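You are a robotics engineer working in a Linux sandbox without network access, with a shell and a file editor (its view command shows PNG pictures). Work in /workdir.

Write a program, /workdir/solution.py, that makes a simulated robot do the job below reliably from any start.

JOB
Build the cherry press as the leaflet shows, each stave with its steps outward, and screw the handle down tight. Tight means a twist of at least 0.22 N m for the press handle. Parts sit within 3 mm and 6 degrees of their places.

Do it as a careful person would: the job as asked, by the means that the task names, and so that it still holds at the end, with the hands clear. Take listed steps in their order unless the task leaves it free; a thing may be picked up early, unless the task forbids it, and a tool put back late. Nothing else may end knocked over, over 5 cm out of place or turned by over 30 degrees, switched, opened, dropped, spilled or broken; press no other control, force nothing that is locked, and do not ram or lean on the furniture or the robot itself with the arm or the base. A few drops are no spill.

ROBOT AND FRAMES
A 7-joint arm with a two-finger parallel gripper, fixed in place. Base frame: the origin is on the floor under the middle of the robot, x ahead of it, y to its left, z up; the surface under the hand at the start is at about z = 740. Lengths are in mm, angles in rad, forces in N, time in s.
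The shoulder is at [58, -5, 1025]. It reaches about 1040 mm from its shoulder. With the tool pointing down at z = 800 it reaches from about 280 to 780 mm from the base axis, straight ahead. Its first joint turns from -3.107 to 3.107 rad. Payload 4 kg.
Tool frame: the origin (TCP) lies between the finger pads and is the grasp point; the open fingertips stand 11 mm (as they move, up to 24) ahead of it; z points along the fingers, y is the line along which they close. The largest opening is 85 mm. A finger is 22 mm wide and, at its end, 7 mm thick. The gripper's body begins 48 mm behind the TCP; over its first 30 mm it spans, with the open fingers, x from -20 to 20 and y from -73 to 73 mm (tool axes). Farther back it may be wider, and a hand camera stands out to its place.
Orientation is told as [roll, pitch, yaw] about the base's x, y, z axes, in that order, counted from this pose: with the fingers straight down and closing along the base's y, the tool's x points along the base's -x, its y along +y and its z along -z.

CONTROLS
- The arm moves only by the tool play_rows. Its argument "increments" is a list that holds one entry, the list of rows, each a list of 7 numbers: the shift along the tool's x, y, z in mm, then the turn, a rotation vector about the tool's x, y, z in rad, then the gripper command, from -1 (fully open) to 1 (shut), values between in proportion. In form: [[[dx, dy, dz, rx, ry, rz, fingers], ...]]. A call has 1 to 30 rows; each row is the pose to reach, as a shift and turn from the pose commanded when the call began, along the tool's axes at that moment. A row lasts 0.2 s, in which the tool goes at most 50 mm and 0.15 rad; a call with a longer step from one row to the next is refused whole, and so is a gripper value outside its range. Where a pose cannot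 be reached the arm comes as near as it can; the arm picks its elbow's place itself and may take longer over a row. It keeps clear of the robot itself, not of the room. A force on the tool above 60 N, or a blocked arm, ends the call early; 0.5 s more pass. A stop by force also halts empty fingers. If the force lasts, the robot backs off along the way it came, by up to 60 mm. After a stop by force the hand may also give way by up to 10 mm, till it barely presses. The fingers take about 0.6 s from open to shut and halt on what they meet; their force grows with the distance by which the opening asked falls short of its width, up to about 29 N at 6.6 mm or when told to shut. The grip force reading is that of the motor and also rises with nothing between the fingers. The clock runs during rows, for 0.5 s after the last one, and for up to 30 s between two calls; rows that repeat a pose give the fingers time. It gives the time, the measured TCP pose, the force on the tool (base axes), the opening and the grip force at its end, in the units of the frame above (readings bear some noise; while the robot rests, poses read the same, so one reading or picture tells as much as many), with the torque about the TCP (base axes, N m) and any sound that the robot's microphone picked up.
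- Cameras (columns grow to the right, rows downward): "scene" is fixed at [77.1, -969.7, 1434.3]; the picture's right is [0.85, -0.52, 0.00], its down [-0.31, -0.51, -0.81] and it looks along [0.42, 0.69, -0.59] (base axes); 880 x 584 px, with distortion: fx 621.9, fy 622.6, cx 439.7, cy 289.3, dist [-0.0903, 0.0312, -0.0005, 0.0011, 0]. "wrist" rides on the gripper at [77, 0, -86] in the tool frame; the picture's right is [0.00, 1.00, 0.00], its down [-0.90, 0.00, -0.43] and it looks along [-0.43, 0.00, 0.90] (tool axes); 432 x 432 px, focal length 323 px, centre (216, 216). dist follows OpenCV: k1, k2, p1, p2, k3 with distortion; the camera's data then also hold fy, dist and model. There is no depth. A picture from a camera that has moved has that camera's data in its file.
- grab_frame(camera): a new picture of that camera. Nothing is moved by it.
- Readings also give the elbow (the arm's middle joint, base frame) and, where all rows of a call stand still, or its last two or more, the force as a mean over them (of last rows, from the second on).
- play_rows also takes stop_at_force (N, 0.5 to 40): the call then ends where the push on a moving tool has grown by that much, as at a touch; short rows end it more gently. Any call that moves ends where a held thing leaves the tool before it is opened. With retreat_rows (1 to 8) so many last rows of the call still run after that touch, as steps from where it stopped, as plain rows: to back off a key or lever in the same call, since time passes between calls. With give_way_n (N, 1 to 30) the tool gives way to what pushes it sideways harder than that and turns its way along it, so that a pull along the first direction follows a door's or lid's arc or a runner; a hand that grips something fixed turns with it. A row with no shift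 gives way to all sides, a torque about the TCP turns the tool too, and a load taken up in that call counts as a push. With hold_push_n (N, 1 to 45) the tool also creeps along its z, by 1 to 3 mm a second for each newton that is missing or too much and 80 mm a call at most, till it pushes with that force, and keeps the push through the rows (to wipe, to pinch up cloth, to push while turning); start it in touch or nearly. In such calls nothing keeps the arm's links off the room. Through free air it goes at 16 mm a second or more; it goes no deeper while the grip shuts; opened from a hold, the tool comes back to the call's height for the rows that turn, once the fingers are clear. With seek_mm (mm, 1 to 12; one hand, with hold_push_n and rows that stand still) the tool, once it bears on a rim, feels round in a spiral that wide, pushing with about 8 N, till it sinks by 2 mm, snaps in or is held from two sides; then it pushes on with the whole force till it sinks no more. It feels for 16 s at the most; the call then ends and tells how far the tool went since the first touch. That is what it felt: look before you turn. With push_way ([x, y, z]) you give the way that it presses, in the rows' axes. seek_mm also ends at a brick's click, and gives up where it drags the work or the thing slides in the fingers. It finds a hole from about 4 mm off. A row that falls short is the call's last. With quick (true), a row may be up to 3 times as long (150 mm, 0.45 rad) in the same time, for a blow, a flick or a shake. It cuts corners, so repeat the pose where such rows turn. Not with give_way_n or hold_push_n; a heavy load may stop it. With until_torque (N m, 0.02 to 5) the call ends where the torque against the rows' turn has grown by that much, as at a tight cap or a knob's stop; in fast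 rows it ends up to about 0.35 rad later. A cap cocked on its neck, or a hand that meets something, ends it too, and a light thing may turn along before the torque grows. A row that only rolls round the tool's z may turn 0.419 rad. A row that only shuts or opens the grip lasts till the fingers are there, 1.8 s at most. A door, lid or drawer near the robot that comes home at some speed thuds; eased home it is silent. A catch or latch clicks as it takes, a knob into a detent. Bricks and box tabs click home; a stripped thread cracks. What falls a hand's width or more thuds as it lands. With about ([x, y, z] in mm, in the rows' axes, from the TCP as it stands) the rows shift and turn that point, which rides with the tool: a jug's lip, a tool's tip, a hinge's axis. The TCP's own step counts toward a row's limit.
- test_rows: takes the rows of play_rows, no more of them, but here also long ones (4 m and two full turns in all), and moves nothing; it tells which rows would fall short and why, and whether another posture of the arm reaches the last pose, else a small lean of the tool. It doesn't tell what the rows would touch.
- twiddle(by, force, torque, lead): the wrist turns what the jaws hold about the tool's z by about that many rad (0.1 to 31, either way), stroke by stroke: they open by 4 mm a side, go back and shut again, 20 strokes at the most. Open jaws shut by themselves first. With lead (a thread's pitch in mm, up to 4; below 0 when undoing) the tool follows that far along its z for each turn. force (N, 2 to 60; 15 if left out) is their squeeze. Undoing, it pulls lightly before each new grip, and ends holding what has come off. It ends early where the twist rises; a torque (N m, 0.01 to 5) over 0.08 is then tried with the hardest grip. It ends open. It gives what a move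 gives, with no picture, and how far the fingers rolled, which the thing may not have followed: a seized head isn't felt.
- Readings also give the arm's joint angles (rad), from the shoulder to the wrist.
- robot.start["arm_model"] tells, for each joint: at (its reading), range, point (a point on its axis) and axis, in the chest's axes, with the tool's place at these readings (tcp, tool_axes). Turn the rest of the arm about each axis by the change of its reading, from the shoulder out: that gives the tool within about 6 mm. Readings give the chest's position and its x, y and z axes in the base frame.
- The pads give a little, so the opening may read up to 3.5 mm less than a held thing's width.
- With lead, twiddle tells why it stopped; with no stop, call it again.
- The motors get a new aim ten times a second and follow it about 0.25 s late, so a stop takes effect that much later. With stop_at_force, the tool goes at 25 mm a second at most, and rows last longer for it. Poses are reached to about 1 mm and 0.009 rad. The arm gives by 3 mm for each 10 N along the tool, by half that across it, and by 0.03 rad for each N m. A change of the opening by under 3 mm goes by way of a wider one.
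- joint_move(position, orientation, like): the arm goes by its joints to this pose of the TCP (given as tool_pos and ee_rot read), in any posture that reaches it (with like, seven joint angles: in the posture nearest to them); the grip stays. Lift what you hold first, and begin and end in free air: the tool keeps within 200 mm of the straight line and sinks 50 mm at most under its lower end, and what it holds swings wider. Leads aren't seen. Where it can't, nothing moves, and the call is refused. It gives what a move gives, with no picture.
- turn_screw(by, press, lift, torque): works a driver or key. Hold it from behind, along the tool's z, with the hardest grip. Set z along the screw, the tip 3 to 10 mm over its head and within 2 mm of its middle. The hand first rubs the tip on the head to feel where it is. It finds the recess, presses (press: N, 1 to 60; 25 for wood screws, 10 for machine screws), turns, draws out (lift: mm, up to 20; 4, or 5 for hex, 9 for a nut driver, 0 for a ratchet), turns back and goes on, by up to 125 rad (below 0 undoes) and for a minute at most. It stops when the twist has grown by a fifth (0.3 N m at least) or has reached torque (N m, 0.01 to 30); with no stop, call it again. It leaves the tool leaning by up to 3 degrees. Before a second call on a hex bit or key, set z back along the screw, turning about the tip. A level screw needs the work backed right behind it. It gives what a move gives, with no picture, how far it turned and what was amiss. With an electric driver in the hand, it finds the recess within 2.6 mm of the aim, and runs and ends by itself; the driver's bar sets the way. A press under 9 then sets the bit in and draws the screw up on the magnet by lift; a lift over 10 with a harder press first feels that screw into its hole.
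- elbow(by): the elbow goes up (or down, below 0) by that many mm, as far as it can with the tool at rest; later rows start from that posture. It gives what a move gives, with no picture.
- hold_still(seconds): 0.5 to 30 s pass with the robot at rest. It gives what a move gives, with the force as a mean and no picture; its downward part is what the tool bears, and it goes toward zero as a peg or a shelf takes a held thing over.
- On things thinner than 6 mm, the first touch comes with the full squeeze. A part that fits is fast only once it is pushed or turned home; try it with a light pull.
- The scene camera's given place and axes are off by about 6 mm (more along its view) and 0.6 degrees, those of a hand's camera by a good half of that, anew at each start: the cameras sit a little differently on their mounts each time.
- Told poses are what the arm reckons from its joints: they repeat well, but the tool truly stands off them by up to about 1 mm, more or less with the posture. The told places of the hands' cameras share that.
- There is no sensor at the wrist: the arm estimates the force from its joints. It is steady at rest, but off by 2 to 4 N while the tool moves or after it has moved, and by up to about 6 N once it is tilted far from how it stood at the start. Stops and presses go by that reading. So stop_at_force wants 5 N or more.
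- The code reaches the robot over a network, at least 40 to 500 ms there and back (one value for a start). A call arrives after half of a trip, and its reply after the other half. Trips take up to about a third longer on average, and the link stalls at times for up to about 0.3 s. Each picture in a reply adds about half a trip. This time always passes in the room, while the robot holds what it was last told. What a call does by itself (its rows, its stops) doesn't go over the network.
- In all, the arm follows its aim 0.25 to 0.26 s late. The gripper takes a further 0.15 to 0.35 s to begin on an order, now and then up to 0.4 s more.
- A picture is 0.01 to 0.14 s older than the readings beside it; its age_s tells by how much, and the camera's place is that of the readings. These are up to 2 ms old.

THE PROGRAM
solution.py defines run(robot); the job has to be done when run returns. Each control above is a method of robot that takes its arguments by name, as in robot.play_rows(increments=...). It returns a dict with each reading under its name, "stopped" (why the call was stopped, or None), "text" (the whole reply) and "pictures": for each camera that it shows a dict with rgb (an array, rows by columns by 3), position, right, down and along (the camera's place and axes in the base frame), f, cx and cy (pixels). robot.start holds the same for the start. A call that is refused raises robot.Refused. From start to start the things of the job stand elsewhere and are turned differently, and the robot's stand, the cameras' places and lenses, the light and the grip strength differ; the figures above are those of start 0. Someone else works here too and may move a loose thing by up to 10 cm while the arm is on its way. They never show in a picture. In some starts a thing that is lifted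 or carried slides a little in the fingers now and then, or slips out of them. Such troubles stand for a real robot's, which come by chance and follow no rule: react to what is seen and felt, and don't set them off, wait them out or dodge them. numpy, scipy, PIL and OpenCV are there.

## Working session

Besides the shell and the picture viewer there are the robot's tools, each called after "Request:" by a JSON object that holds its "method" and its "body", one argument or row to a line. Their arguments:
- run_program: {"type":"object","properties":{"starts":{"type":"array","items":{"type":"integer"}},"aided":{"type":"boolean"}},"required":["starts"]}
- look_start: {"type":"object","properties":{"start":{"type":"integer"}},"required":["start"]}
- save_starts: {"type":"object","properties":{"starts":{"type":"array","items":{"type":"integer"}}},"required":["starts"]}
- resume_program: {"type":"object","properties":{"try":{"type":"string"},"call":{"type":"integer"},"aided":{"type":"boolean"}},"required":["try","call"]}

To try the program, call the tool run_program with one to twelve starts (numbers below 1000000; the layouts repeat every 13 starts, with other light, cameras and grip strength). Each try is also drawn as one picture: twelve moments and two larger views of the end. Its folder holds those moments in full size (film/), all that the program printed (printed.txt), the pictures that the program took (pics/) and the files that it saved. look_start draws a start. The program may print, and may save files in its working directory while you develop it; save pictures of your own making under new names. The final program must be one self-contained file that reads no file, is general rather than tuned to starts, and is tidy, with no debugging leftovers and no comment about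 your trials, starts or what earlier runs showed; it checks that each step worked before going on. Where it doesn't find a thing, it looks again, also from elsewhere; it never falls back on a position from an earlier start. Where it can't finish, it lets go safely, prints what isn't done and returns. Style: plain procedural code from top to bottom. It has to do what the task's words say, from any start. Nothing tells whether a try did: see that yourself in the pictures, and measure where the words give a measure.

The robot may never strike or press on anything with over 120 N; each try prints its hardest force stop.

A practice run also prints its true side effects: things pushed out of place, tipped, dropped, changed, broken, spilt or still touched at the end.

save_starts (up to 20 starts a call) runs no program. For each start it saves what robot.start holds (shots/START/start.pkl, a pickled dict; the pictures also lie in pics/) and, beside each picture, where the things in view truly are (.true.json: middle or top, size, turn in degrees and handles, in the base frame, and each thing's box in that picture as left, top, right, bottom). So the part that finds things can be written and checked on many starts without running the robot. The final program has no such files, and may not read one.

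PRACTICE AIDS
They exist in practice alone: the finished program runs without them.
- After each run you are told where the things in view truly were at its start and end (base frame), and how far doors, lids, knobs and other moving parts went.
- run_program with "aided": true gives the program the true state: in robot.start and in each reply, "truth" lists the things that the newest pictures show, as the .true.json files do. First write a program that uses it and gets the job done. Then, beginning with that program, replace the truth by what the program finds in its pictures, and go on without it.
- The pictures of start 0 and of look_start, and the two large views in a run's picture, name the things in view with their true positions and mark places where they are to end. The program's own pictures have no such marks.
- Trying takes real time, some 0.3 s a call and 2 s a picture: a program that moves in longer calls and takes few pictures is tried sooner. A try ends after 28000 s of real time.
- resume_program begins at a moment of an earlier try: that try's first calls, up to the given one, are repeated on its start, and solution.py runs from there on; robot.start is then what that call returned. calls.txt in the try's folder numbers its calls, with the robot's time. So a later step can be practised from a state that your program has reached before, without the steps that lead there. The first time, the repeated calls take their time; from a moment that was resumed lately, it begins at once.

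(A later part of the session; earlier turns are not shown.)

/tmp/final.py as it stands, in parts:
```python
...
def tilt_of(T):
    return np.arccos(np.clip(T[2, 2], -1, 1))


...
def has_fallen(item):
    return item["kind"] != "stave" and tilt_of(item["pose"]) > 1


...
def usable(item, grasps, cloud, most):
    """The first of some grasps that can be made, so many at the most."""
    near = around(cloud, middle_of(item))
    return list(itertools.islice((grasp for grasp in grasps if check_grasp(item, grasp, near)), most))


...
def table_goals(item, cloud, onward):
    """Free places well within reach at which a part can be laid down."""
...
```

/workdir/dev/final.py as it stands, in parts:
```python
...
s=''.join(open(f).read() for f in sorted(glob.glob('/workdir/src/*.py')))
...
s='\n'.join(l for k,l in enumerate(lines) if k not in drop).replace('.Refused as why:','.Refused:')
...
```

Request:
{"method": "run_program", "body": {
  "starts": [143,144,145,146,147,148,150,151,152,153,154,155],
  "aided": false
}}

```text
start 143: the program ran to its end; ended at 1845 s after 916 calls; force stops 0; side effects: none; picture: runs/022_start143/film.png
truly, at the start (base frame, mm): cherry press pan middle [592.0, -177.0, 844.0], turned 87.0 degrees; oak stave middle [455.0, 108.0, 747.0], turned 154.0 degrees; oak stave middle [771.0, -98.0, 749.0], turned 105.0 degrees; oak stave middle [783.0, 82.0, 749.0], turned 43.0 degrees; oak stave middle [485.0, 33.0, 749.0], turned 13.0 degrees; oak stave middle [466.0, 166.0, 763.0], turned -16.0 degrees; oak stave middle [665.0, 247.0, 749.0], turned -113.0 degrees; oak stave middle [830.0, 86.0, 757.0], turned -59.0 degrees; oak stave middle [423.0, -117.0, 749.0], turned -93.0 degrees; wide hoop middle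 [433.0, -476.0, 748.0], turned 70.0 degrees; narrow hoop middle [645.0, -380.0, 748.0], turned -90.0 degrees; pressing plunger middle [724.0, -582.0, 790.0], turned -76.0 degrees; spacer block middle [387.0, 131.0, 748.0], turned 178.0 degrees; spacer block middle [492.0, 317.0, 748.0], turned -156.0 degrees; thrust collar middle [411.0, -260.0, 746.0], turned -64.0 degrees; press handle middle [553.0, -671.0, 756.0], turned 128.0 degrees
truly, at the end (base frame, mm): cherry press pan middle [592.0, -177.0, 844.0], turned 87.0 degrees; oak stave middle [621.0, -138.0, 844.0], turned -48.0 degrees; oak stave middle [582.0, -119.0, 844.0], turned -3.0 degrees; oak stave middle [617.0, -218.0, 844.0], turned -139.0 degrees; oak stave middle [537.0, -214.0, 844.0], turned 132.0 degrees; oak stave middle [522.0, -173.0, 845.0], turned 87.0 degrees; oak stave middle [576.0, -233.0, 844.0], turned 177.0 degrees; oak stave middle [636.0, -180.0, 845.0], turned -93.0 degrees; oak stave middle [541.0, -134.0, 844.0], turned 42.0 degrees; wide hoop middle [579.0, -176.0, 830.0], turned 87.0 degrees; narrow hoop middle [580.0, -176.0, 875.0], turned -93.0 degrees; pressing plunger middle [578.0, -177.0, 840.0], turned 8.0 degrees; spacer block middle [579.0, -177.0, 914.0], turned 177.0 degrees; spacer block middle [579.0, -176.0, 898.0], turned 87.0 degrees; thrust collar middle [577.0, -176.0, 928.0], turned -18.0 degrees; press handle middle [578.0, -176.0, 950.0], turned 81.0 degrees
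The press is built and its handle is tight.
calls 916 real 2229 cpu 135

start 144: the program ran to its end; ended at 1869 s after 950 calls; force stops 0; side effects: none; picture: runs/022_start144/film.png
truly, at the start (base frame, mm): cherry press pan middle [689.0, 55.0, 844.0], turned -89.0 degrees; oak stave middle [908.0, 347.0, 749.0], turned -24.0 degrees; oak stave middle [581.0, 319.0, 759.0], turned 160.0 degrees; oak stave middle [685.0, 459.0, 749.0], turned -104.0 degrees; oak stave middle [717.0, 190.0, 749.0], turned -92.0 degrees; oak stave middle [738.0, 495.0, 749.0], turned -109.0 degrees; oak stave middle [578.0, 260.0, 749.0], turned -13.0 degrees; oak stave middle [468.0, 262.0, 749.0], turned -165.0 degrees; oak stave middle [649.0, 223.0, 767.0], turned 171.0 degrees; wide hoop middle [568.0, -169.0, 748.0], turned 2.0 degrees; narrow hoop middle [765.0, -152.0, 748.0], turned -96.0 degrees; pressing plunger middle [701.0, -338.0, 790.0], turned 111.0 degrees; spacer block middle [512.0, 143.0, 748.0], turned -152.0 degrees; spacer block middle [549.0, 445.0, 748.0], turned 69.0 degrees; thrust collar middle [501.0, -38.0, 746.0], turned -72.0 degrees; press handle middle [574.0, -483.0, 756.0], turned -29.0 degrees
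truly, at the end (base frame, mm): cherry press pan middle [689.0, 55.0, 844.0], turned -89.0 degrees; oak stave middle [743.0, 97.0, 844.0], turned -44.0 degrees; oak stave middle [702.0, 113.0, 844.0], turned 1.0 degrees; oak stave middle [760.0, 57.0, 845.0], turned -89.0 degrees; oak stave middle [662.0, 95.0, 844.0], turned 46.0 degrees; oak stave middle [704.0, -1.0, 845.0], turned -179.0 degrees; oak stave middle [744.0, 17.0, 844.0], turned -134.0 degrees; oak stave middle [664.0, 14.0, 844.0], turned 136.0 degrees; oak stave middle [646.0, 55.0, 845.0], turned 91.0 degrees; wide hoop middle [704.0, 56.0, 830.0], turned 91.0 degrees; narrow hoop middle [704.0, 56.0, 875.0], turned -89.0 degrees; pressing plunger middle [703.0, 55.0, 840.0], turned 154.0 degrees; spacer block middle [704.0, 56.0, 914.0], turned -178.0 degrees; spacer block middle [704.0, 55.0, 898.0], turned 91.0 degrees; thrust collar middle [703.0, 56.0, 928.0], turned -71.0 degrees; press handle middle [703.0, 56.0, 950.0], turned 23.0 degrees
The stave slipped out of the fingers.
The stave slipped out of the fingers.
The press is built and its handle is tight.
calls 945 real 2260 cpu 179

start 145: the program ran to its end; ended at 1651 s after 903 calls; force stops 0; side effects: none; picture: runs/022_start145/film.png
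truly, at the start (base frame, mm): cherry press pan middle [466.0, 366.0, 844.0], turned -41.0 degrees; oak stave middle [45.0, 483.0, 749.0], turned -71.0 degrees; oak stave middle [579.0, 523.0, 749.0], turned 79.0 degrees; oak stave middle [314.0, 794.0, 749.0], turned 101.0 degrees; oak stave middle [472.0, 590.0, 749.0], turned -30.0 degrees; oak stave middle [121.0, 497.0, 760.0], turned -36.0 degrees; oak stave middle [60.0, 677.0, 749.0], turned 36.0 degrees; oak stave middle [176.0, 349.0, 749.0], turned -70.0 degrees; oak stave middle [473.0, 512.0, 749.0], turned 77.0 degrees; wide hoop middle [542.0, 127.0, 748.0], turned -30.0 degrees; narrow hoop middle [657.0, 263.0, 748.0], turned -46.0 degrees; pressing plunger middle [848.0, 186.0, 790.0], turned -123.0 degrees; spacer block middle [234.0, 447.0, 748.0], turned -38.0 degrees; spacer block middle [125.0, 448.0, 748.0], turned 146.0 degrees; thrust collar middle [326.0, 260.0, 746.0], turned -29.0 degrees; press handle middle [733.0, -18.0, 756.0], turned 97.0 degrees
truly, at the end (base frame, mm): cherry press pan middle [466.0, 366.0, 844.0], turned -41.0 degrees; oak stave middle [478.0, 319.0, 844.0], turned -177.0 degrees; oak stave middle [418.0, 372.0, 844.0], turned 94.0 degrees; oak stave middle [531.0, 380.0, 844.0], turned -86.0 degrees; oak stave middle [518.0, 338.0, 844.0], turned -131.0 degrees; oak stave middle [437.0, 334.0, 845.0], turned 139.0 degrees; oak stave middle [512.0, 419.0, 845.0], turned -41.0 degrees; oak stave middle [431.0, 414.0, 844.0], turned 49.0 degrees; wide hoop middle [475.0, 376.0, 830.0], turned -42.0 degrees; narrow hoop middle [475.0, 376.0, 875.0], turned -42.0 degrees; pressing plunger middle [474.0, 376.0, 840.0], turned -78.0 degrees; spacer block middle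 [474.0, 376.0, 914.0], turned -131.0 degrees; spacer block middle [474.0, 376.0, 898.0], turned 139.0 degrees; thrust collar middle [474.0, 376.0, 928.0], turned -41.0 degrees; press handle middle [475.0, 376.0, 950.0], turned 104.0 degrees; stave holder middle [313.0, 598.0, 749.0], turned -43.0 degrees
The press is built and its handle is tight.
calls 902 real 2055 cpu 146

start 146: the program ran to its end; ended at 1910 s after 883 calls; force stops 0; side effects: none; picture: runs/022_start146/film.png
truly, at the start (base frame, mm): cherry press pan middle [520.0, 238.0, 844.0], turned -45.0 degrees; oak stave middle [127.0, 344.0, 749.0], turned -108.0 degrees; oak stave middle [618.0, 371.0, 749.0], turned -25.0 degrees; oak stave middle [226.0, 603.0, 749.0], turned -148.0 degrees; oak stave middle [585.0, 484.0, 755.0], turned -147.0 degrees; oak stave middle [284.0, 616.0, 757.0], turned 77.0 degrees; oak stave middle [405.0, 139.0, 749.0], turned -20.0 degrees; oak stave middle [578.0, 444.0, 749.0], turned 149.0 degrees; oak stave middle [577.0, 60.0, 749.0], turned -16.0 degrees; wide hoop middle [663.0, -76.0, 748.0], turned 127.0 degrees; narrow hoop middle [745.0, 134.0, 748.0], turned -126.0 degrees; pressing plunger middle [847.0, 18.0, 790.0], turned 86.0 degrees; spacer block middle [260.0, 259.0, 748.0], turned 11.0 degrees; spacer block middle [144.0, 430.0, 748.0], turned 60.0 degrees; thrust collar middle [370.0, 145.0, 746.0], turned 118.0 degrees; press handle middle [812.0, -188.0, 756.0], turned 120.0 degrees
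truly, at the end (base frame, mm): cherry press pan middle [520.0, 238.0, 844.0], turned -45.0 degrees; oak stave middle [490.0, 288.0, 844.0], turned 45.0 degrees; oak stave middle [570.0, 207.0, 844.0], turned -135.0 degrees; oak stave middle [489.0, 207.0, 845.0], turned 135.0 degrees; oak stave middle [530.0, 305.0, 844.0], turned 0.0 degrees; oak stave middle [570.0, 288.0, 845.0], turned -45.0 degrees; oak stave middle [474.0, 248.0, 844.0], turned 90.0 degrees; oak stave middle [530.0, 190.0, 844.0], turned -179.0 degrees; oak stave middle [587.0, 248.0, 844.0], turned -90.0 degrees; wide hoop middle [529.0, 248.0, 830.0], turned 135.0 degrees; narrow hoop middle [530.0, 247.0, 875.0], turned -45.0 degrees; pressing plunger middle [530.0, 247.0, 840.0], turned 137.0 degrees; spacer block middle [530.0, 248.0, 914.0], turned 45.0 degrees; spacer block middle [530.0, 248.0, 898.0], turned -45.0 degrees; thrust collar middle [530.0, 247.0, 928.0], turned 125.0 degrees; press handle middle [530.0, 247.0, 950.0], turned 129.0 degrees
The press is built and its handle is tight.
calls 879 real 2253 cpu 141

start 147: the program ran to its end; ended at 1567 s after 897 calls; force stops 0; side effects: none; picture: runs/022_start147/film.png
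truly, at the start (base frame, mm): cherry press pan middle [492.0, -40.0, 844.0], turned -90.0 degrees; oak stave middle [616.0, 411.0, 749.0], turned 91.0 degrees; oak stave middle [401.0, 40.0, 749.0], turned -4.0 degrees; oak stave middle [750.0, 157.0, 749.0], turned 5.0 degrees; oak stave middle [668.0, 262.0, 757.0], turned -42.0 degrees; oak stave middle [537.0, 342.0, 759.0], turned 165.0 degrees; oak stave middle [699.0, 183.0, 747.0], turned -169.0 degrees; oak stave middle [323.0, 225.0, 749.0], turned -93.0 degrees; oak stave middle [711.0, -36.0, 749.0], turned -44.0 degrees; wide hoop middle [368.0, -309.0, 748.0], turned -6.0 degrees; narrow hoop middle [569.0, -323.0, 748.0], turned -80.0 degrees; pressing plunger middle [556.0, -559.0, 790.0], turned 53.0 degrees; spacer block middle [321.0, 53.0, 748.0], turned -164.0 degrees; spacer block middle [329.0, 308.0, 748.0], turned 65.0 degrees; thrust collar middle [298.0, -73.0, 746.0], turned 80.0 degrees; press handle middle [412.0, -573.0, 756.0], turned -136.0 degrees
truly, at the end (base frame, mm): cherry press pan middle [492.0, -40.0, 844.0], turned -90.0 degrees; oak stave middle [450.0, -41.0, 845.0], turned 90.0 degrees; oak stave middle [547.0, 1.0, 844.0], turned -44.0 degrees; oak stave middle [467.0, 0.0, 844.0], turned 45.0 degrees; oak stave middle [564.0, -40.0, 845.0], turned -90.0 degrees; oak stave middle [507.0, -97.0, 844.0], turned 180.0 degrees; oak stave middle [547.0, -80.0, 844.0], turned -134.0 degrees; oak stave middle [507.0, 17.0, 845.0], turned 0.0 degrees; oak stave middle [467.0, -80.0, 844.0], turned 135.0 degrees; wide hoop middle [508.0, -40.0, 830.0], turned 90.0 degrees; narrow hoop middle [508.0, -40.0, 875.0], turned -90.0 degrees; pressing plunger middle [507.0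, -40.0, 840.0], turned 141.0 degrees; spacer block middle [507.0, -40.0, 914.0], turned -180.0 degrees; spacer block middle [507.0, -41.0, 898.0], turned 90.0 degrees; thrust collar middle [507.0, -40.0, 928.0], turned 62.0 degrees; press handle middle [506.0, -40.0, 950.0], turned -104.0 degrees
The stave slipped out of the fingers.
The press is built and its handle is tight.
calls 897 real 2092 cpu 150

start 148: the program ran to its end; ended at 1546 s after 820 calls; force stops 0; side effects: none; picture: runs/022_start148/film.png
truly, at the start (base frame, mm): cherry press pan middle [381.0, -388.0, 844.0], turned -135.0 degrees; oak stave middle [370.0, -271.0, 749.0], turned -58.0 degrees; oak stave middle [644.0, -350.0, 758.0], turned -149.0 degrees; oak stave middle [503.0, -302.0, 761.0], turned 138.0 degrees; oak stave middle [742.0, -331.0, 749.0], turned -80.0 degrees; oak stave middle [411.0, -83.0, 749.0], turned 107.0 degrees; oak stave middle [757.0, -218.0, 749.0], turned 111.0 degrees; oak stave middle [575.0, -450.0, 749.0], turned -114.0 degrees; oak stave middle [258.0, -281.0, 749.0], turned 118.0 degrees; wide hoop middle [145.0, -446.0, 748.0], turned -25.0 degrees; narrow hoop middle [272.0, -589.0, 748.0], turned -137.0 degrees; pressing plunger middle [124.0, -767.0, 790.0], turned -71.0 degrees; spacer block middle [436.0, -153.0, 748.0], turned -132.0 degrees; spacer block middle [581.0, -24.0, 748.0], turned 22.0 degrees; thrust collar middle [368.0, -195.0, 746.0], turned -53.0 degrees; press handle middle [-4.0, -577.0, 756.0], turned 39.0 degrees
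truly, at the end (base frame, mm): cherry press pan middle [381.0, -388.0, 844.0], turned -135.0 degrees; oak stave middle [430.0, -359.0, 845.0], turned -45.0 degrees; oak stave middle [430.0, -439.0, 845.0], turned -136.0 degrees; oak stave middle [350.0, -358.0, 845.0], turned 44.0 degrees; oak stave middle [350.0, -439.0, 844.0], turned 135.0 degrees; oak stave middle [389.0, -455.0, 845.0], turned 179.0 degrees; oak stave middle [333.0, -397.0, 844.0], turned 89.0 degrees; oak stave middle [390.0, -341.0, 844.0], turned -1.0 degrees; wide hoop middle [389.0, -398.0, 830.0], turned 45.0 degrees; narrow hoop middle [389.0, -398.0, 875.0], turned -136.0 degrees; pressing plunger middle [390.0, -399.0, 840.0], turned -5.0 degrees; spacer block middle [390.0, -397.0, 898.0], turned -135.0 degrees; spacer block middle [389.0, -398.0, 914.0], turned -45.0 degrees; thrust collar middle [390.0, -398.0, 928.0], turned -72.0 degrees; press handle middle [390.0, -398.0, 950.0], turned 38.0 degrees; stave holder middle [594.0, -212.0, 749.0], turned -135.0 degrees
The press is built and its handle is tight.
calls 819 real 1899 cpu 114

start 150: the program ran to its end; ended at 1626 s after 838 calls; force stops 0; side effects: none; picture: runs/022_start150/film.png
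truly, at the start (base frame, mm): cherry press pan middle [561.0, 281.0, 844.0], turned -138.0 degrees; oak stave middle [366.0, 107.0, 749.0], turned 29.0 degrees; oak stave middle [530.0, 443.0, 747.0], turned 152.0 degrees; oak stave middle [297.0, 267.0, 749.0], turned -91.0 degrees; oak stave middle [146.0, 322.0, 749.0], turned 102.0 degrees; oak stave middle [451.0, 534.0, 747.0], turned -138.0 degrees; oak stave middle [169.0, 517.0, 749.0], turned 45.0 degrees; oak stave middle [575.0, 438.0, 747.0], turned -38.0 degrees; oak stave middle [217.0, 238.0, 749.0], turned 49.0 degrees; wide hoop middle [541.0, 13.0, 748.0], turned -45.0 degrees; narrow hoop middle [707.0, 123.0, 748.0], turned 62.0 degrees; pressing plunger middle [880.0, -20.0, 790.0], turned -166.0 degrees; spacer block middle [407.0, 206.0, 748.0], turned -49.0 degrees; spacer block middle [242.0, 390.0, 748.0], turned -48.0 degrees; thrust collar middle [410.0, 109.0, 746.0], turned 12.0 degrees; press handle middle [805.0, -85.0, 756.0], turned 130.0 degrees
truly, at the end (base frame, mm): cherry press pan middle [561.0, 281.0, 844.0], turned -138.0 degrees; oak stave middle [532.0, 313.0, 845.0], turned 42.0 degrees; oak stave middle [627.0, 268.0, 844.0], turned -93.0 degrees; oak stave middle [608.0, 228.0, 845.0], turned -138.0 degrees; oak stave middle [612.0, 308.0, 845.0], turned -48.0 degrees; oak stave middle [573.0, 327.0, 844.0], turned -3.0 degrees; oak stave middle [513.0, 274.0, 844.0], turned 86.0 degrees; oak stave middle [567.0, 214.0, 844.0], turned 176.0 degrees; oak stave middle [528.0, 233.0, 844.0], turned 132.0 degrees; wide hoop middle [571.0, 270.0, 830.0], turned -138.0 degrees; narrow hoop middle [569.0, 270.0, 875.0], turned 42.0 degrees; pressing plunger middle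 [570.0, 271.0, 840.0], turned -151.0 degrees; spacer block middle [570.0, 271.0, 898.0], turned -138.0 degrees; spacer block middle [570.0, 272.0, 914.0], turned -48.0 degrees; thrust collar middle [571.0, 271.0, 928.0], turned 13.0 degrees; press handle middle [570.0, 271.0, 950.0], turned 126.0 degrees
The press is built and its handle is tight.
calls 837 real 2019 cpu 146

start 151: the program ran to its end; ended at 1576 s after 903 calls; force stops 0; side effects: none; picture: runs/022_start151/film.png
truly, at the start (base frame, mm): cherry press pan middle [535.0, 380.0, 844.0], turned -34.0 degrees; oak stave middle [196.0, 370.0, 749.0], turned 104.0 degrees; oak stave middle [271.0, 286.0, 749.0], turned 66.0 degrees; oak stave middle [431.0, 250.0, 749.0], turned 97.0 degrees; oak stave middle [476.0, 200.0, 749.0], turned -65.0 degrees; oak stave middle [217.0, 487.0, 749.0], turned 49.0 degrees; oak stave middle [433.0, 709.0, 749.0], turned 169.0 degrees; oak stave middle [345.0, 256.0, 749.0], turned 150.0 degrees; oak stave middle [163.0, 627.0, 749.0], turned 95.0 degrees; wide hoop middle [781.0, -33.0, 748.0], turned 30.0 degrees; narrow hoop middle [725.0, 239.0, 748.0], turned -41.0 degrees; pressing plunger middle [962.0, 73.0, 790.0], turned 43.0 degrees; spacer block middle [318.0, 334.0, 748.0], turned 104.0 degrees; spacer block middle [135.0, 444.0, 748.0], turned 76.0 degrees; thrust collar middle [572.0, 121.0, 746.0], turned 32.0 degrees; press handle middle [546.0, 180.0, 756.0], turned 46.0 degrees
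truly, at the end (base frame, mm): cherry press pan middle [535.0, 380.0, 844.0], turned -34.0 degrees; oak stave middle [591.0, 360.0, 844.0], turned -124.0 degrees; oak stave middle [487.0, 382.0, 844.0], turned 101.0 degrees; oak stave middle [511.0, 345.0, 845.0], turned 146.0 degrees; oak stave middle [576.0, 439.0, 845.0], turned -35.0 degrees; oak stave middle [554.0, 336.0, 844.0], turned -169.0 degrees; oak stave middle [496.0, 424.0, 845.0], turned 56.0 degrees; oak stave middle [599.0, 402.0, 844.0], turned -79.0 degrees; oak stave middle [533.0, 447.0, 844.0], turned 11.0 degrees; wide hoop middle [543.0, 392.0, 830.0], turned -34.0 degrees; narrow hoop middle [543.0, 392.0, 875.0], turned -34.0 degrees; pressing plunger middle [543.0, 392.0, 840.0], turned 135.0 degrees; spacer block middle [543.0, 392.0, 898.0], turned 145.0 degrees; spacer block middle [544.0, 392.0, 914.0], turned 56.0 degrees; thrust collar middle [544.0, 391.0, 928.0], turned 68.0 degrees; press handle middle [543.0, 392.0, 950.0], turned 76.0 degrees
The stave slipped out of the fingers.
The press is built and its handle is tight.
calls 902 real 2043 cpu 136

start 152: the program ran to its end; ended at 1991 s after 1104 calls; force stops 0; side effects: none; picture: runs/022_start152/film.png
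truly, at the start (base frame, mm): cherry press pan middle [379.0, 450.0, 844.0], turned -45.0 degrees; oak stave middle [-7.0, 567.0, 749.0], turned 27.0 degrees; oak stave middle [270.0, 509.0, 749.0], turned 128.0 degrees; oak stave middle [155.0, 556.0, 749.0], turned 61.0 degrees; oak stave middle [265.0, 817.0, 749.0], turned 3.0 degrees; oak stave middle [81.0, 452.0, 749.0], turned 10.0 degrees; oak stave middle [493.0, 617.0, 749.0], turned 31.0 degrees; oak stave middle [416.0, 763.0, 749.0], turned -109.0 degrees; oak stave middle [176.0, 491.0, 749.0], turned -131.0 degrees; wide hoop middle [434.0, 197.0, 748.0], turned 13.0 degrees; narrow hoop middle [592.0, 368.0, 748.0], turned 47.0 degrees; pressing plunger middle [734.0, 232.0, 790.0], turned -29.0 degrees; spacer block middle [266.0, 327.0, 748.0], turned 158.0 degrees; spacer block middle [17.0, 700.0, 748.0], turned 58.0 degrees; thrust collar middle [193.0, 396.0, 746.0], turned -113.0 degrees; press handle middle [666.0, 99.0, 756.0], turned -47.0 degrees
truly, at the end (base frame, mm): cherry press pan middle [379.0, 450.0, 844.0], turned -45.0 degrees; oak stave middle [428.0, 500.0, 845.0], turned -45.0 degrees; oak stave middle [331.0, 460.0, 844.0], turned 90.0 degrees; oak stave middle [388.0, 516.0, 844.0], turned 0.0 degrees; oak stave middle [429.0, 420.0, 845.0], turned -135.0 degrees; oak stave middle [389.0, 403.0, 844.0], turned -178.0 degrees; oak stave middle [348.0, 419.0, 845.0], turned 135.0 degrees; oak stave middle [445.0, 460.0, 844.0], turned -90.0 degrees; oak stave middle [348.0, 500.0, 844.0], turned 45.0 degrees; wide hoop middle [387.0, 460.0, 830.0], turned -45.0 degrees; narrow hoop middle [388.0, 460.0, 875.0], turned 135.0 degrees; pressing plunger middle [388.0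, 460.0, 840.0], turned 18.0 degrees; spacer block middle [389.0, 460.0, 914.0], turned -135.0 degrees; spacer block middle [388.0, 461.0, 898.0], turned -45.0 degrees; thrust collar middle [388.0, 460.0, 928.0], turned -142.0 degrees; press handle middle [389.0, 460.0, 950.0], turned -55.0 degrees
The stave slipped out of the fingers.
The stave slipped out of the fingers.
The stave slipped out of the fingers.
The press is built and its handle is tight.
calls 1102 real 2492 cpu 211

start 153: the program ran to its end; ended at 2369 s after 1243 calls; force stops 0; side effects: none; picture: runs/022_start153/film.png
truly, at the start (base frame, mm): cherry press pan middle [628.0, -110.0, 844.0], turned -49.0 degrees; oak stave middle [932.0, 115.0, 749.0], turned 36.0 degrees; oak stave middle [902.0, -88.0, 749.0], turned 125.0 degrees; oak stave middle [741.0, -224.0, 749.0], turned 133.0 degrees; oak stave middle [942.0, 197.0, 749.0], turned 25.0 degrees; oak stave middle [566.0, 181.0, 749.0], turned -139.0 degrees; oak stave middle [510.0, 130.0, 749.0], turned 15.0 degrees; oak stave middle [639.0, 136.0, 749.0], turned 135.0 degrees; oak stave middle [435.0, -8.0, 749.0], turned 81.0 degrees; wide hoop middle [316.0, -209.0, 748.0], turned 51.0 degrees; narrow hoop middle [503.0, -315.0, 748.0], turned -68.0 degrees; pressing plunger middle [412.0, -479.0, 790.0], turned 147.0 degrees; spacer block middle [589.0, 60.0, 748.0], turned 23.0 degrees; spacer block middle [703.0, 233.0, 748.0], turned 11.0 degrees; thrust collar middle [776.0, 277.0, 746.0], turned -145.0 degrees; press handle middle [158.0, -418.0, 756.0], turned -11.0 degrees
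truly, at the end (base frame, mm): cherry press pan middle [628.0, -110.0, 844.0], turned -49.0 degrees; oak stave middle [635.0, -158.0, 844.0], turned 176.0 degrees; oak stave middle [582.0, -98.0, 844.0], turned 86.0 degrees; oak stave middle [681.0, -64.0, 845.0], turned -49.0 degrees; oak stave middle [643.0, -45.0, 844.0], turned -4.0 degrees; oak stave middle [695.0, -105.0, 844.0], turned -93.0 degrees; oak stave middle [595.0, -138.0, 845.0], turned 131.0 degrees; oak stave middle [601.0, -59.0, 844.0], turned 41.0 degrees; oak stave middle [676.0, -144.0, 844.0], turned -138.0 degrees; wide hoop middle [637.0, -102.0, 830.0], turned 131.0 degrees; narrow hoop middle [638.0, -102.0, 875.0], turned -49.0 degrees; pressing plunger middle [638.0, -102.0, 840.0], turned -178.0 degrees; spacer block middle [638.0, -102.0, 914.0], turned 41.0 degrees; spacer block middle [638.0, -101.0, 898.0], turned -49.0 degrees; thrust collar middle [639.0, -101.0, 928.0], turned 174.0 degrees; press handle middle [639.0, -101.0, 950.0], turned 35.0 degrees
The stave slipped out of the fingers.
The press is built and its handle is tight.
calls 1234 real 2631 cpu 203

start 154: the program ran to its end; ended at 1610 s after 921 calls; force stops 0; side effects: none; picture: runs/022_start154/film.png
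truly, at the start (base frame, mm): cherry press pan middle [486.0, 265.0, 844.0], turned -44.0 degrees; oak stave middle [555.0, 431.0, 749.0], turned -100.0 degrees; oak stave middle [443.0, 409.0, 749.0], turned 113.0 degrees; oak stave middle [160.0, 455.0, 749.0], turned -148.0 degrees; oak stave middle [153.0, 545.0, 754.0], turned -5.0 degrees; oak stave middle [510.0, 501.0, 757.0], turned -84.0 degrees; oak stave middle [487.0, 667.0, 749.0], turned 79.0 degrees; oak stave middle [345.0, 306.0, 749.0], turned 135.0 degrees; oak stave middle [620.0, 387.0, 749.0], turned -87.0 degrees; wide hoop middle [596.0, 73.0, 748.0], turned -50.0 degrees; narrow hoop middle [731.0, 167.0, 748.0], turned 135.0 degrees; pressing plunger middle [827.0, -43.0, 790.0], turned -140.0 degrees; spacer block middle [206.0, 323.0, 748.0], turned 138.0 degrees; spacer block middle [102.0, 413.0, 748.0], turned -78.0 degrees; thrust collar middle [415.0, 104.0, 746.0], turned 79.0 degrees; press handle middle [722.0, -137.0, 756.0], turned 122.0 degrees
truly, at the end (base frame, mm): cherry press pan middle [486.0, 265.0, 844.0], turned -44.0 degrees; oak stave middle [455.0, 315.0, 845.0], turned 46.0 degrees; oak stave middle [537.0, 235.0, 844.0], turned -134.0 degrees; oak stave middle [497.0, 218.0, 844.0], turned -179.0 degrees; oak stave middle [536.0, 316.0, 845.0], turned -44.0 degrees; oak stave middle [457.0, 234.0, 845.0], turned 135.0 degrees; oak stave middle [495.0, 332.0, 844.0], turned 1.0 degrees; oak stave middle [553.0, 276.0, 844.0], turned -89.0 degrees; oak stave middle [439.0, 274.0, 844.0], turned 91.0 degrees; wide hoop middle [497.0, 275.0, 830.0], turned -44.0 degrees; narrow hoop middle [496.0, 276.0, 875.0], turned 136.0 degrees; pressing plunger middle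 [496.0, 276.0, 840.0], turned -90.0 degrees; spacer block middle [497.0, 275.0, 898.0], turned 136.0 degrees; spacer block middle [497.0, 275.0, 914.0], turned -134.0 degrees; thrust collar middle [496.0, 276.0, 928.0], turned 81.0 degrees; press handle middle [496.0, 275.0, 950.0], turned 130.0 degrees
The stave slipped out of the fingers.
The press is built and its handle is tight.
calls 920 real 2064 cpu 177

start 155: the program ran to its end; ended at 1917 s after 1082 calls; force stops 0; side effects: none; picture: runs/022_start155/film.png
truly, at the start (base frame, mm): cherry press pan middle [549.0, 393.0, 844.0], turned -49.0 degrees; oak stave middle [341.0, 797.0, 749.0], turned 150.0 degrees; oak stave middle [229.0, 392.0, 749.0], turned -117.0 degrees; oak stave middle [419.0, 471.0, 749.0], turned 135.0 degrees; oak stave middle [169.0, 700.0, 756.0], turned -64.0 degrees; oak stave middle [517.0, 701.0, 749.0], turned 117.0 degrees; oak stave middle [128.0, 644.0, 749.0], turned 152.0 degrees; oak stave middle [154.0, 461.0, 749.0], turned -40.0 degrees; oak stave middle [448.0, 227.0, 749.0], turned 111.0 degrees; wide hoop middle [582.0, 126.0, 748.0], turned -49.0 degrees; narrow hoop middle [731.0, 233.0, 748.0], turned 138.0 degrees; pressing plunger middle [915.0, 93.0, 790.0], turned 158.0 degrees; spacer block middle [307.0, 393.0, 748.0], turned -52.0 degrees; spacer block middle [140.0, 521.0, 748.0], turned 68.0 degrees; thrust collar middle [348.0, 278.0, 746.0], turned 72.0 degrees; press handle middle [780.0, -17.0, 756.0], turned -152.0 degrees
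truly, at the end (base frame, mm): cherry press pan middle [549.0, 393.0, 844.0], turned -49.0 degrees; oak stave middle [556.0, 344.0, 844.0], turned 176.0 degrees; oak stave middle [563.0, 458.0, 844.0], turned -4.0 degrees; oak stave middle [503.0, 405.0, 844.0], turned 86.0 degrees; oak stave middle [517.0, 364.0, 845.0], turned 131.0 degrees; oak stave middle [522.0, 444.0, 844.0], turned 41.0 degrees; oak stave middle [603.0, 439.0, 845.0], turned -49.0 degrees; oak stave middle [598.0, 359.0, 844.0], turned -138.0 degrees; oak stave middle [617.0, 398.0, 844.0], turned -94.0 degrees; wide hoop middle [559.0, 401.0, 830.0], turned -49.0 degrees; narrow hoop middle [560.0, 402.0, 875.0], turned 131.0 degrees; pressing plunger middle [561.0, 402.0, 840.0], turned -129.0 degrees; spacer block middle [560.0, 402.0, 898.0], turned -49.0 degrees; spacer block middle [560.0, 401.0, 914.0], turned 41.0 degrees; thrust collar middle [560.0, 401.0, 928.0], turned 65.0 degrees; press handle middle [560.0, 402.0, 950.0], turned -117.0 degrees
The stave slipped out of the fingers.
The stave slipped out of the fingers.
The stave slipped out of the fingers.
The stave slipped out of the fingers.
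The stave slipped out of the fingers.
The stave slipped out of the fingers.
The press is built and its handle is tight.
calls 1081 real 2290 cpu 176
```

```bash
cd /workdir && ls -la . src dev && awk 'length>120 {print FILENAME": "FNR": "length}' src/*.py && cat dev/final.py dev/lint.py
```

```text
.:
total 164
drwxr-xr-x 11 agent agent   4096 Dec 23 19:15 .
drwxr-xr-x 22 root  root    4096 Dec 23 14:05 ..
drwx------  3 agent agent   4096 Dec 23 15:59 .config
drwxr-xr-x  2 agent agent   4096 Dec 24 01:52 dev
drwxr-xr-x  2 agent agent   4096 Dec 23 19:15 lay
drwxr-xr-x  2 agent agent   4096 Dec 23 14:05 pics
drwxr-xr-x 92 agent agent   4096 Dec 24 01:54 runs
drwxr-xr-x 23 agent agent   4096 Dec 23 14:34 shots
-rw-r--r--  1 agent agent 117203 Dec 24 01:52 solution.py
drwxr-xr-x  2 agent agent   4096 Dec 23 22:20 src
drwxr-xr-x  3 agent agent   4096 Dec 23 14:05 start0
drwxr-xr-x  2 agent agent   4096 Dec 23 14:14 v

dev:
total 152
drwxr-xr-x  2 agent agent 4096 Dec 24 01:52 .
drwxr-xr-x 11 agent agent 4096 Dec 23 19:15 ..
-rw-r--r--  1 agent agent 2067 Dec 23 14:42 P.json
-rw-r--r--  1 agent agent 1684 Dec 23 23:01 aside.py
-rw-r--r--  1 agent agent 3825 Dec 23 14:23 base0.py
-rw-r--r--  1 agent agent 2204 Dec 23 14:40 cal.pkl
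-rw-r--r--  1 agent agent  708 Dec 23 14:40 cal.py
-rw-r--r--  1 agent agent 1767 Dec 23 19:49 colours.py
-rw-r--r--  1 agent agent  522 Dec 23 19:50 confuse.py
-rw-r--r--  1 agent agent 1290 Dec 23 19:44 det.py
-rw-r--r--  1 agent agent 1657 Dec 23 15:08 draw.py
-rw-r--r--  1 agent agent 2768 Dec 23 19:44 dry.py
-rw-r--r--  1 agent agent 1106 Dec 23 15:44 ed.py
-rw-r--r--  1 agent agent  938 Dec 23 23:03 final.py
-rw-r--r--  1 agent agent 3712 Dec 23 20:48 harness.py
-rw-r--r--  1 agent agent 2351 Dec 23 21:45 holds.py
-rwxr-xr-x  1 agent agent  233 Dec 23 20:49 lg.sh
-rw-r--r--  1 agent agent  985 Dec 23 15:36 lib.py
-rw-r--r--  1 agent agent  334 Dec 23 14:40 lib0.py
-rw-r--r--  1 agent agent 1078 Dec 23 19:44 lint.py
-rwxr-xr-x  1 agent agent  512 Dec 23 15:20 mk.py
-rwxr-xr-x  1 agent agent  171 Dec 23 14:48 mk.sh
-rw-r--r--  1 agent agent 1214 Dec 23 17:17 moves.py
-rw-r--r--  1 agent agent  577 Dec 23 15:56 plans.py
-rw-r--r--  1 agent agent  872 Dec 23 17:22 reach.py
-rw-r--r--  1 agent agent 3523 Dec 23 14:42 shapefit.py
-rw-r--r--  1 agent agent 4381 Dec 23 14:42 shapes_p.py
-rw-r--r--  1 agent agent  605 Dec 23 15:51 show.py
-rw-r--r--  1 agent agent 1279 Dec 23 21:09 slides.py
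-rw-r--r--  1 agent agent 1166 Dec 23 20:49 sum.py
-rw-r--r--  1 agent agent  193 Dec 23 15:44 t1.py
-rw-r--r--  1 agent agent  196 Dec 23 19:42 t2.py
-rw-r--r--  1 agent agent  626 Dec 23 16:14 t3.py
-rw-r--r--  1 agent agent 1573 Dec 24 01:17 t4.py
-rw-r--r--  1 agent agent  442 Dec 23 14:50 t_survey.py
-rw-r--r--  1 agent agent  791 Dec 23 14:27 util.py
-rw-r--r--  1 agent agent  621 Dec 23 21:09 zoom.py

src:
total 144
drwxr-xr-x  2 agent agent  4096 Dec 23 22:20 .
drwxr-xr-x 11 agent agent  4096 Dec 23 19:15 ..
-rw-r--r--  1 agent agent  2383 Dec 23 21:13 10_geometry.py
-rw-r--r--  1 agent agent 11198 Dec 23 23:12 20_models.py
-rw-r--r--  1 agent agent 10852 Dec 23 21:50 30_fitting.py
-rw-r--r--  1 agent agent  4162 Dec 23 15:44 40_arm.py
-rw-r--r--  1 agent agent 10864 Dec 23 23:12 50_paths.py
-rw-r--r--  1 agent agent 21378 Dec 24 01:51 60_finding.py
-rw-r--r--  1 agent agent 10071 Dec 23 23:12 65_knowing.py
-rw-r--r--  1 agent agent 18561 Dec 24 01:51 70_grasps.py
-rw-r--r--  1 agent agent  4887 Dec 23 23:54 75_pushes.py
-rw-r--r--  1 agent agent 13740 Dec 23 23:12 80_skills.py
-rw-r--r--  1 agent agent  5186 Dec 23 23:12 90_main.py
src/65_knowing.py: 221: 150
src/70_grasps.py: 327: 121
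src/70_grasps.py: 328: 121
src/80_skills.py: 82: 226
src/80_skills.py: 148: 128
src/80_skills.py: 259: 124
src/90_main.py: 49: 124
src/90_main.py: 75: 155
#!/usr/bin/env python3
# builds the final solution.py from src: strips report()/checkpoint()
import glob,ast,re,sys
s=''.join(open(f).read() for f in sorted(glob.glob('/workdir/src/*.py')))
lines=s.split('\n');drop=set();tree=ast.parse(s)
def isdev(n): return isinstance(n,ast.Expr) and isinstance(n.value,ast.Call) and getattr(n.value.func,'id','') in('report','checkpoint')
for n in ast.walk(tree):
    if isinstance(n,ast.FunctionDef) and n.name in('report','checkpoint'): drop|=set(range(n.lineno-1,n.end_lineno+2))
    if isdev(n): drop|=set(range(n.lineno-1,n.end_lineno))
    for f in('body','orelse'):
        b=getattr(n,f,None)
        if isinstance(b,list) and b and all(map(isdev,b)): print('EMPTY BODY at',n.lineno,lines[n.lineno-1])
s='\n'.join(l for k,l in enumerate(lines) if k not in drop).replace('.Refused as why:','.Refused:')
ast.parse(s);open(sys.argv[1] if len(sys.argv)>1 else '/workdir/solution.py','w').write(s)
# undefined / unused names in a file
import ast,sys,builtins,symtable,re
s=open(sys.argv[1]).read();top=symtable.symtable(s,'x','exec')
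defined={x.get_name() for x in top.get_symbols() if x.is_assigned() or x.is_imported() or x.is_namespace()};used=set()
def walk(t):
    for x in t.get_symbols():
        if x.is_referenced() and (x.is_global() or t is top):
            used.add(x.get_name())
            if x.get_name() not in defined and not hasattr(builtins,x.get_name()): print('undefined',x.get_name(),'in',t.get_name())
    for c in t.get_children(): walk(c)
walk(top);print('unused',defined-used)
for f in ast.parse(s).body:
    if isinstance(f,ast.FunctionDef):
        st={n.id for n in ast.walk(f) if isinstance(n,ast.Name) and isinstance(n.ctx,ast.Store)}|{a.arg for a in f.args.args};ld={n.id for n in ast.walk(f) if isinstance(n,ast.Name) and isinstance(n.ctx,ast.Load)}
        if st-ld-{'_'}: print('unused local',f.name,st-ld-{'_'})
        if st&defined-{'k','_'}: print('shadows',f.name,st&defined)
print('long lines',sum(len(l)>125 for l in s.split('\n')))
```

```bash
cd /workdir && grep -n "def plan_for" -A70 src/70_grasps.py; diff -r src /tmp/src_022 && echo same
```

```text
311:def plan_for(item):
312-    """The next move for a loose part: into the press, else into the rack, else to a better place on the table.
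313-
314-    The awkward grasps are tried only where the others lead nowhere.
315-    """
316-    cloud, best, stave = cloud_without(item), None, item["kind"] == "stave"
317-    for awkward in (False, True):
318-        grasps, goals = grasps_of(item, awkward), press_goals(item["kind"])
319-        if not usable(item, grasps, cloud, 1):
320-            continue
321-        plan = plan_move(item, grasps, goals, cloud)
322-        if plan is None and stave:
323-            goals = rack_goals(cloud)
324-            plan = plan_move(item, grasps, goals, cloud, DEAD_END)
325-        best = plan or best
326-        if best is None or best["cost"] > (3 if stave else 2) * MOVE + 0.5:
327-            grasps, stops = usable(item, grasps, cloud, 300 if has_fallen(item) else 40), table_goals(item, cloud, goals)
328-            higher = [stop for stop in stops if has_fallen(item) and tilt_of(stop["pose"]) < tilt_of(item["pose"]) - 0.7]
329-            plan = plan_move(item, grasps, higher, cloud, best["cost"] if best else DEAD_END)
330-            best = plan or plan_move(item, grasps, stops, cloud, best["cost"] if best else 99) or best
331-        if best and best["cost"] < DEAD_END:
332-            break
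333-    return best
334-
335-
336-def press_goals(kind):
337-    """Where the next part of a kind belongs, by the leaflet."""
338-    pan, done = S["pan"], [item["seat"] for item in built() if item["kind"] == kind]
339-    if kind == "stave":
340-        seats = [turn(z=k * PI / 4) @ shift(0, BASKET, STAVE_FOOT) for k in range(0, 8, 2 if len(done) < 4 else 1)]
341-        return [goal(seat, 11, rule_for_socket, pan) for seat in seats
342-                if all(difference(seat, other)[0] > 15 for other in done)]
343-    if kind.endswith("hoop"):
344-        step = 31 if kind == "wide hoop" else 76
345-        return [goal(shift(z=STAVE_FOOT + step) @ turn(z=angle), 107 - step, rule_for_hoop, pan) for angle in (0, PI)]
346-    height = {"plunger": 50, "block": 150 + 16 * len(done), "collar": 182, "handle": THREAD_START}[kind]
347-    angles = (90 * len(done), 90 * len(done) + 180) if kind == "block" else range(0, 360, 30)
348-    rule = {"plunger": rule_for_plunger, "handle": rule_for_handle}.get(kind, rule_for_spindle)
349-    return [goal(shift(z=height) @ turn(z=angle * DEG), SPINDLE_TOP - height, rule, pan) for angle in angles]
350-
same
```

```bash
cd /workdir && python3 - <<'E'
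p='src/70_grasps.py';s=open(p).read()
a='''            grasps, stops = usable(item, grasps, cloud, 300 if has_fallen(item) else 40), table_goals(item, cloud, goals)
            higher = [stop for stop in stops if has_fallen(item) and tilt_of(stop["pose"]) < tilt_of(item["pose"]) - 0.7]
'''
b='''            fallen = has_fallen(item)
            grasps, stops = usable(item, grasps, cloud, 300 if fallen else 40), table_goals(item, cloud, goals)
            higher = [stop for stop in stops if fallen and tilt_of(stop["pose"]) < tilt_of(item["pose"]) - 0.7]
'''
assert s.count(a)==1;open(p,'w').write(s.replace(a,b))
E
python3 dev/final.py && python3 dev/lint.py solution.py; grep -n "report\|checkpoint\|open(\|pickle\|truth\|imwrite\|print(" solution.py; awk 'length>120 {print FILENAME": "FNR": "length}' solution.py; wc solution.py; grep -n "#" solution.py | head -60
```

```text
unused {'run'}
unused local rule_for_rack {'way'}
unused local rule_for_table {'hold', 'way'}
unused local rule_for_plunger {'hold', 'way'}
unused local rule_for_spindle {'hold', 'way'}
unused local rule_for_handle {'hold'}
long lines 0
769:    def can_open(P):
773:    if first > 23 and can_open(T):
785:            if room > 23 and can_open(P):
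1967:        print(f"The {S['held']['kind']} slipped out of the fingers.")
2318:        print("The robot refused a move:", refusal)
2322:        print("Not done: these parts are not in place:", ", ".join(steps_left()))
2324:        print("Not done: the handle is on the spindle, but not tight.")
2326:        print("The press is built and its handle is tight.")
  2326  14731 111251 solution.py
22:S = {}  # what is known of the robot and the table right now
25:# ---------------------------------------------------------------- poses
99:# ---------------------------------------------------------------- solid models
104:BASKET = 48.0  # from the spindle's axis to the back of a stave
344:# ---------------------------------------------------------------- fitting models to pictures
558:# ---------------------------------------------------------------- the arm
560:JOINT_LOW = np.array([-2.6, -0.9, 0.16, -2.7, 0.28, -2.97])  # joints 1, 2, 4, 5, 6, 7; joint 3 stays at zero
663:# ---------------------------------------------------------------- keeping clear
865:# ---------------------------------------------------------------- choosing views
903:# ---------------------------------------------------------------- finding things
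905:# For each kind: its colour, and the ways it can rest on the table, from the usual one to the most awkward.
913:GOOD = dict.fromkeys(COLOUR, 0.74) | {"narrow hoop": 0.62, "wide hoop": 0.68}  # share of edges in a sure fit
1279:# ---------------------------------------------------------------- keeping track of the table
1498:# ---------------------------------------------------------------- choosing grasps
1501:MOVE, DEAD_END = 2.5, 20.0  # the costs of one more move, and of a stop from which no way leads on
1675:        cost += max(0, 1 - low[5])  # the wrist needs room to turn
1716:# ---------------------------------------------------------------- where the parts belong
1718:STAVE_FOOT = 51.0  # height of a seated stave's tip over the table
1719:THREAD_START, HANDLE_FOOT = 203.5, 194.0  # heights of the handle's underside before and after screwing
1720:LEAD = 1.5 / (2 * PI)  # of the spindle, mm a radian
1721:TWIST = 0.55  # N m; above the 0.22 asked for by more than the reading's noise
1849:# ---------------------------------------------------------------- pushing a part that cannot be gripped
1934:# ---------------------------------------------------------------- handling parts
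1936:# Heights over its place at which a part is checked on its way down; a hoop would tilt in the fingers unfelt.
2115:    offsets = [(0, 0), (0, 0), (2, 0), (-2, 0), (0, 1.5), (0, -1.5)]  # along the camera's sight and across it
2138:# ---------------------------------------------------------------- screwing the handle down
2206:# ---------------------------------------------------------------- the job
```

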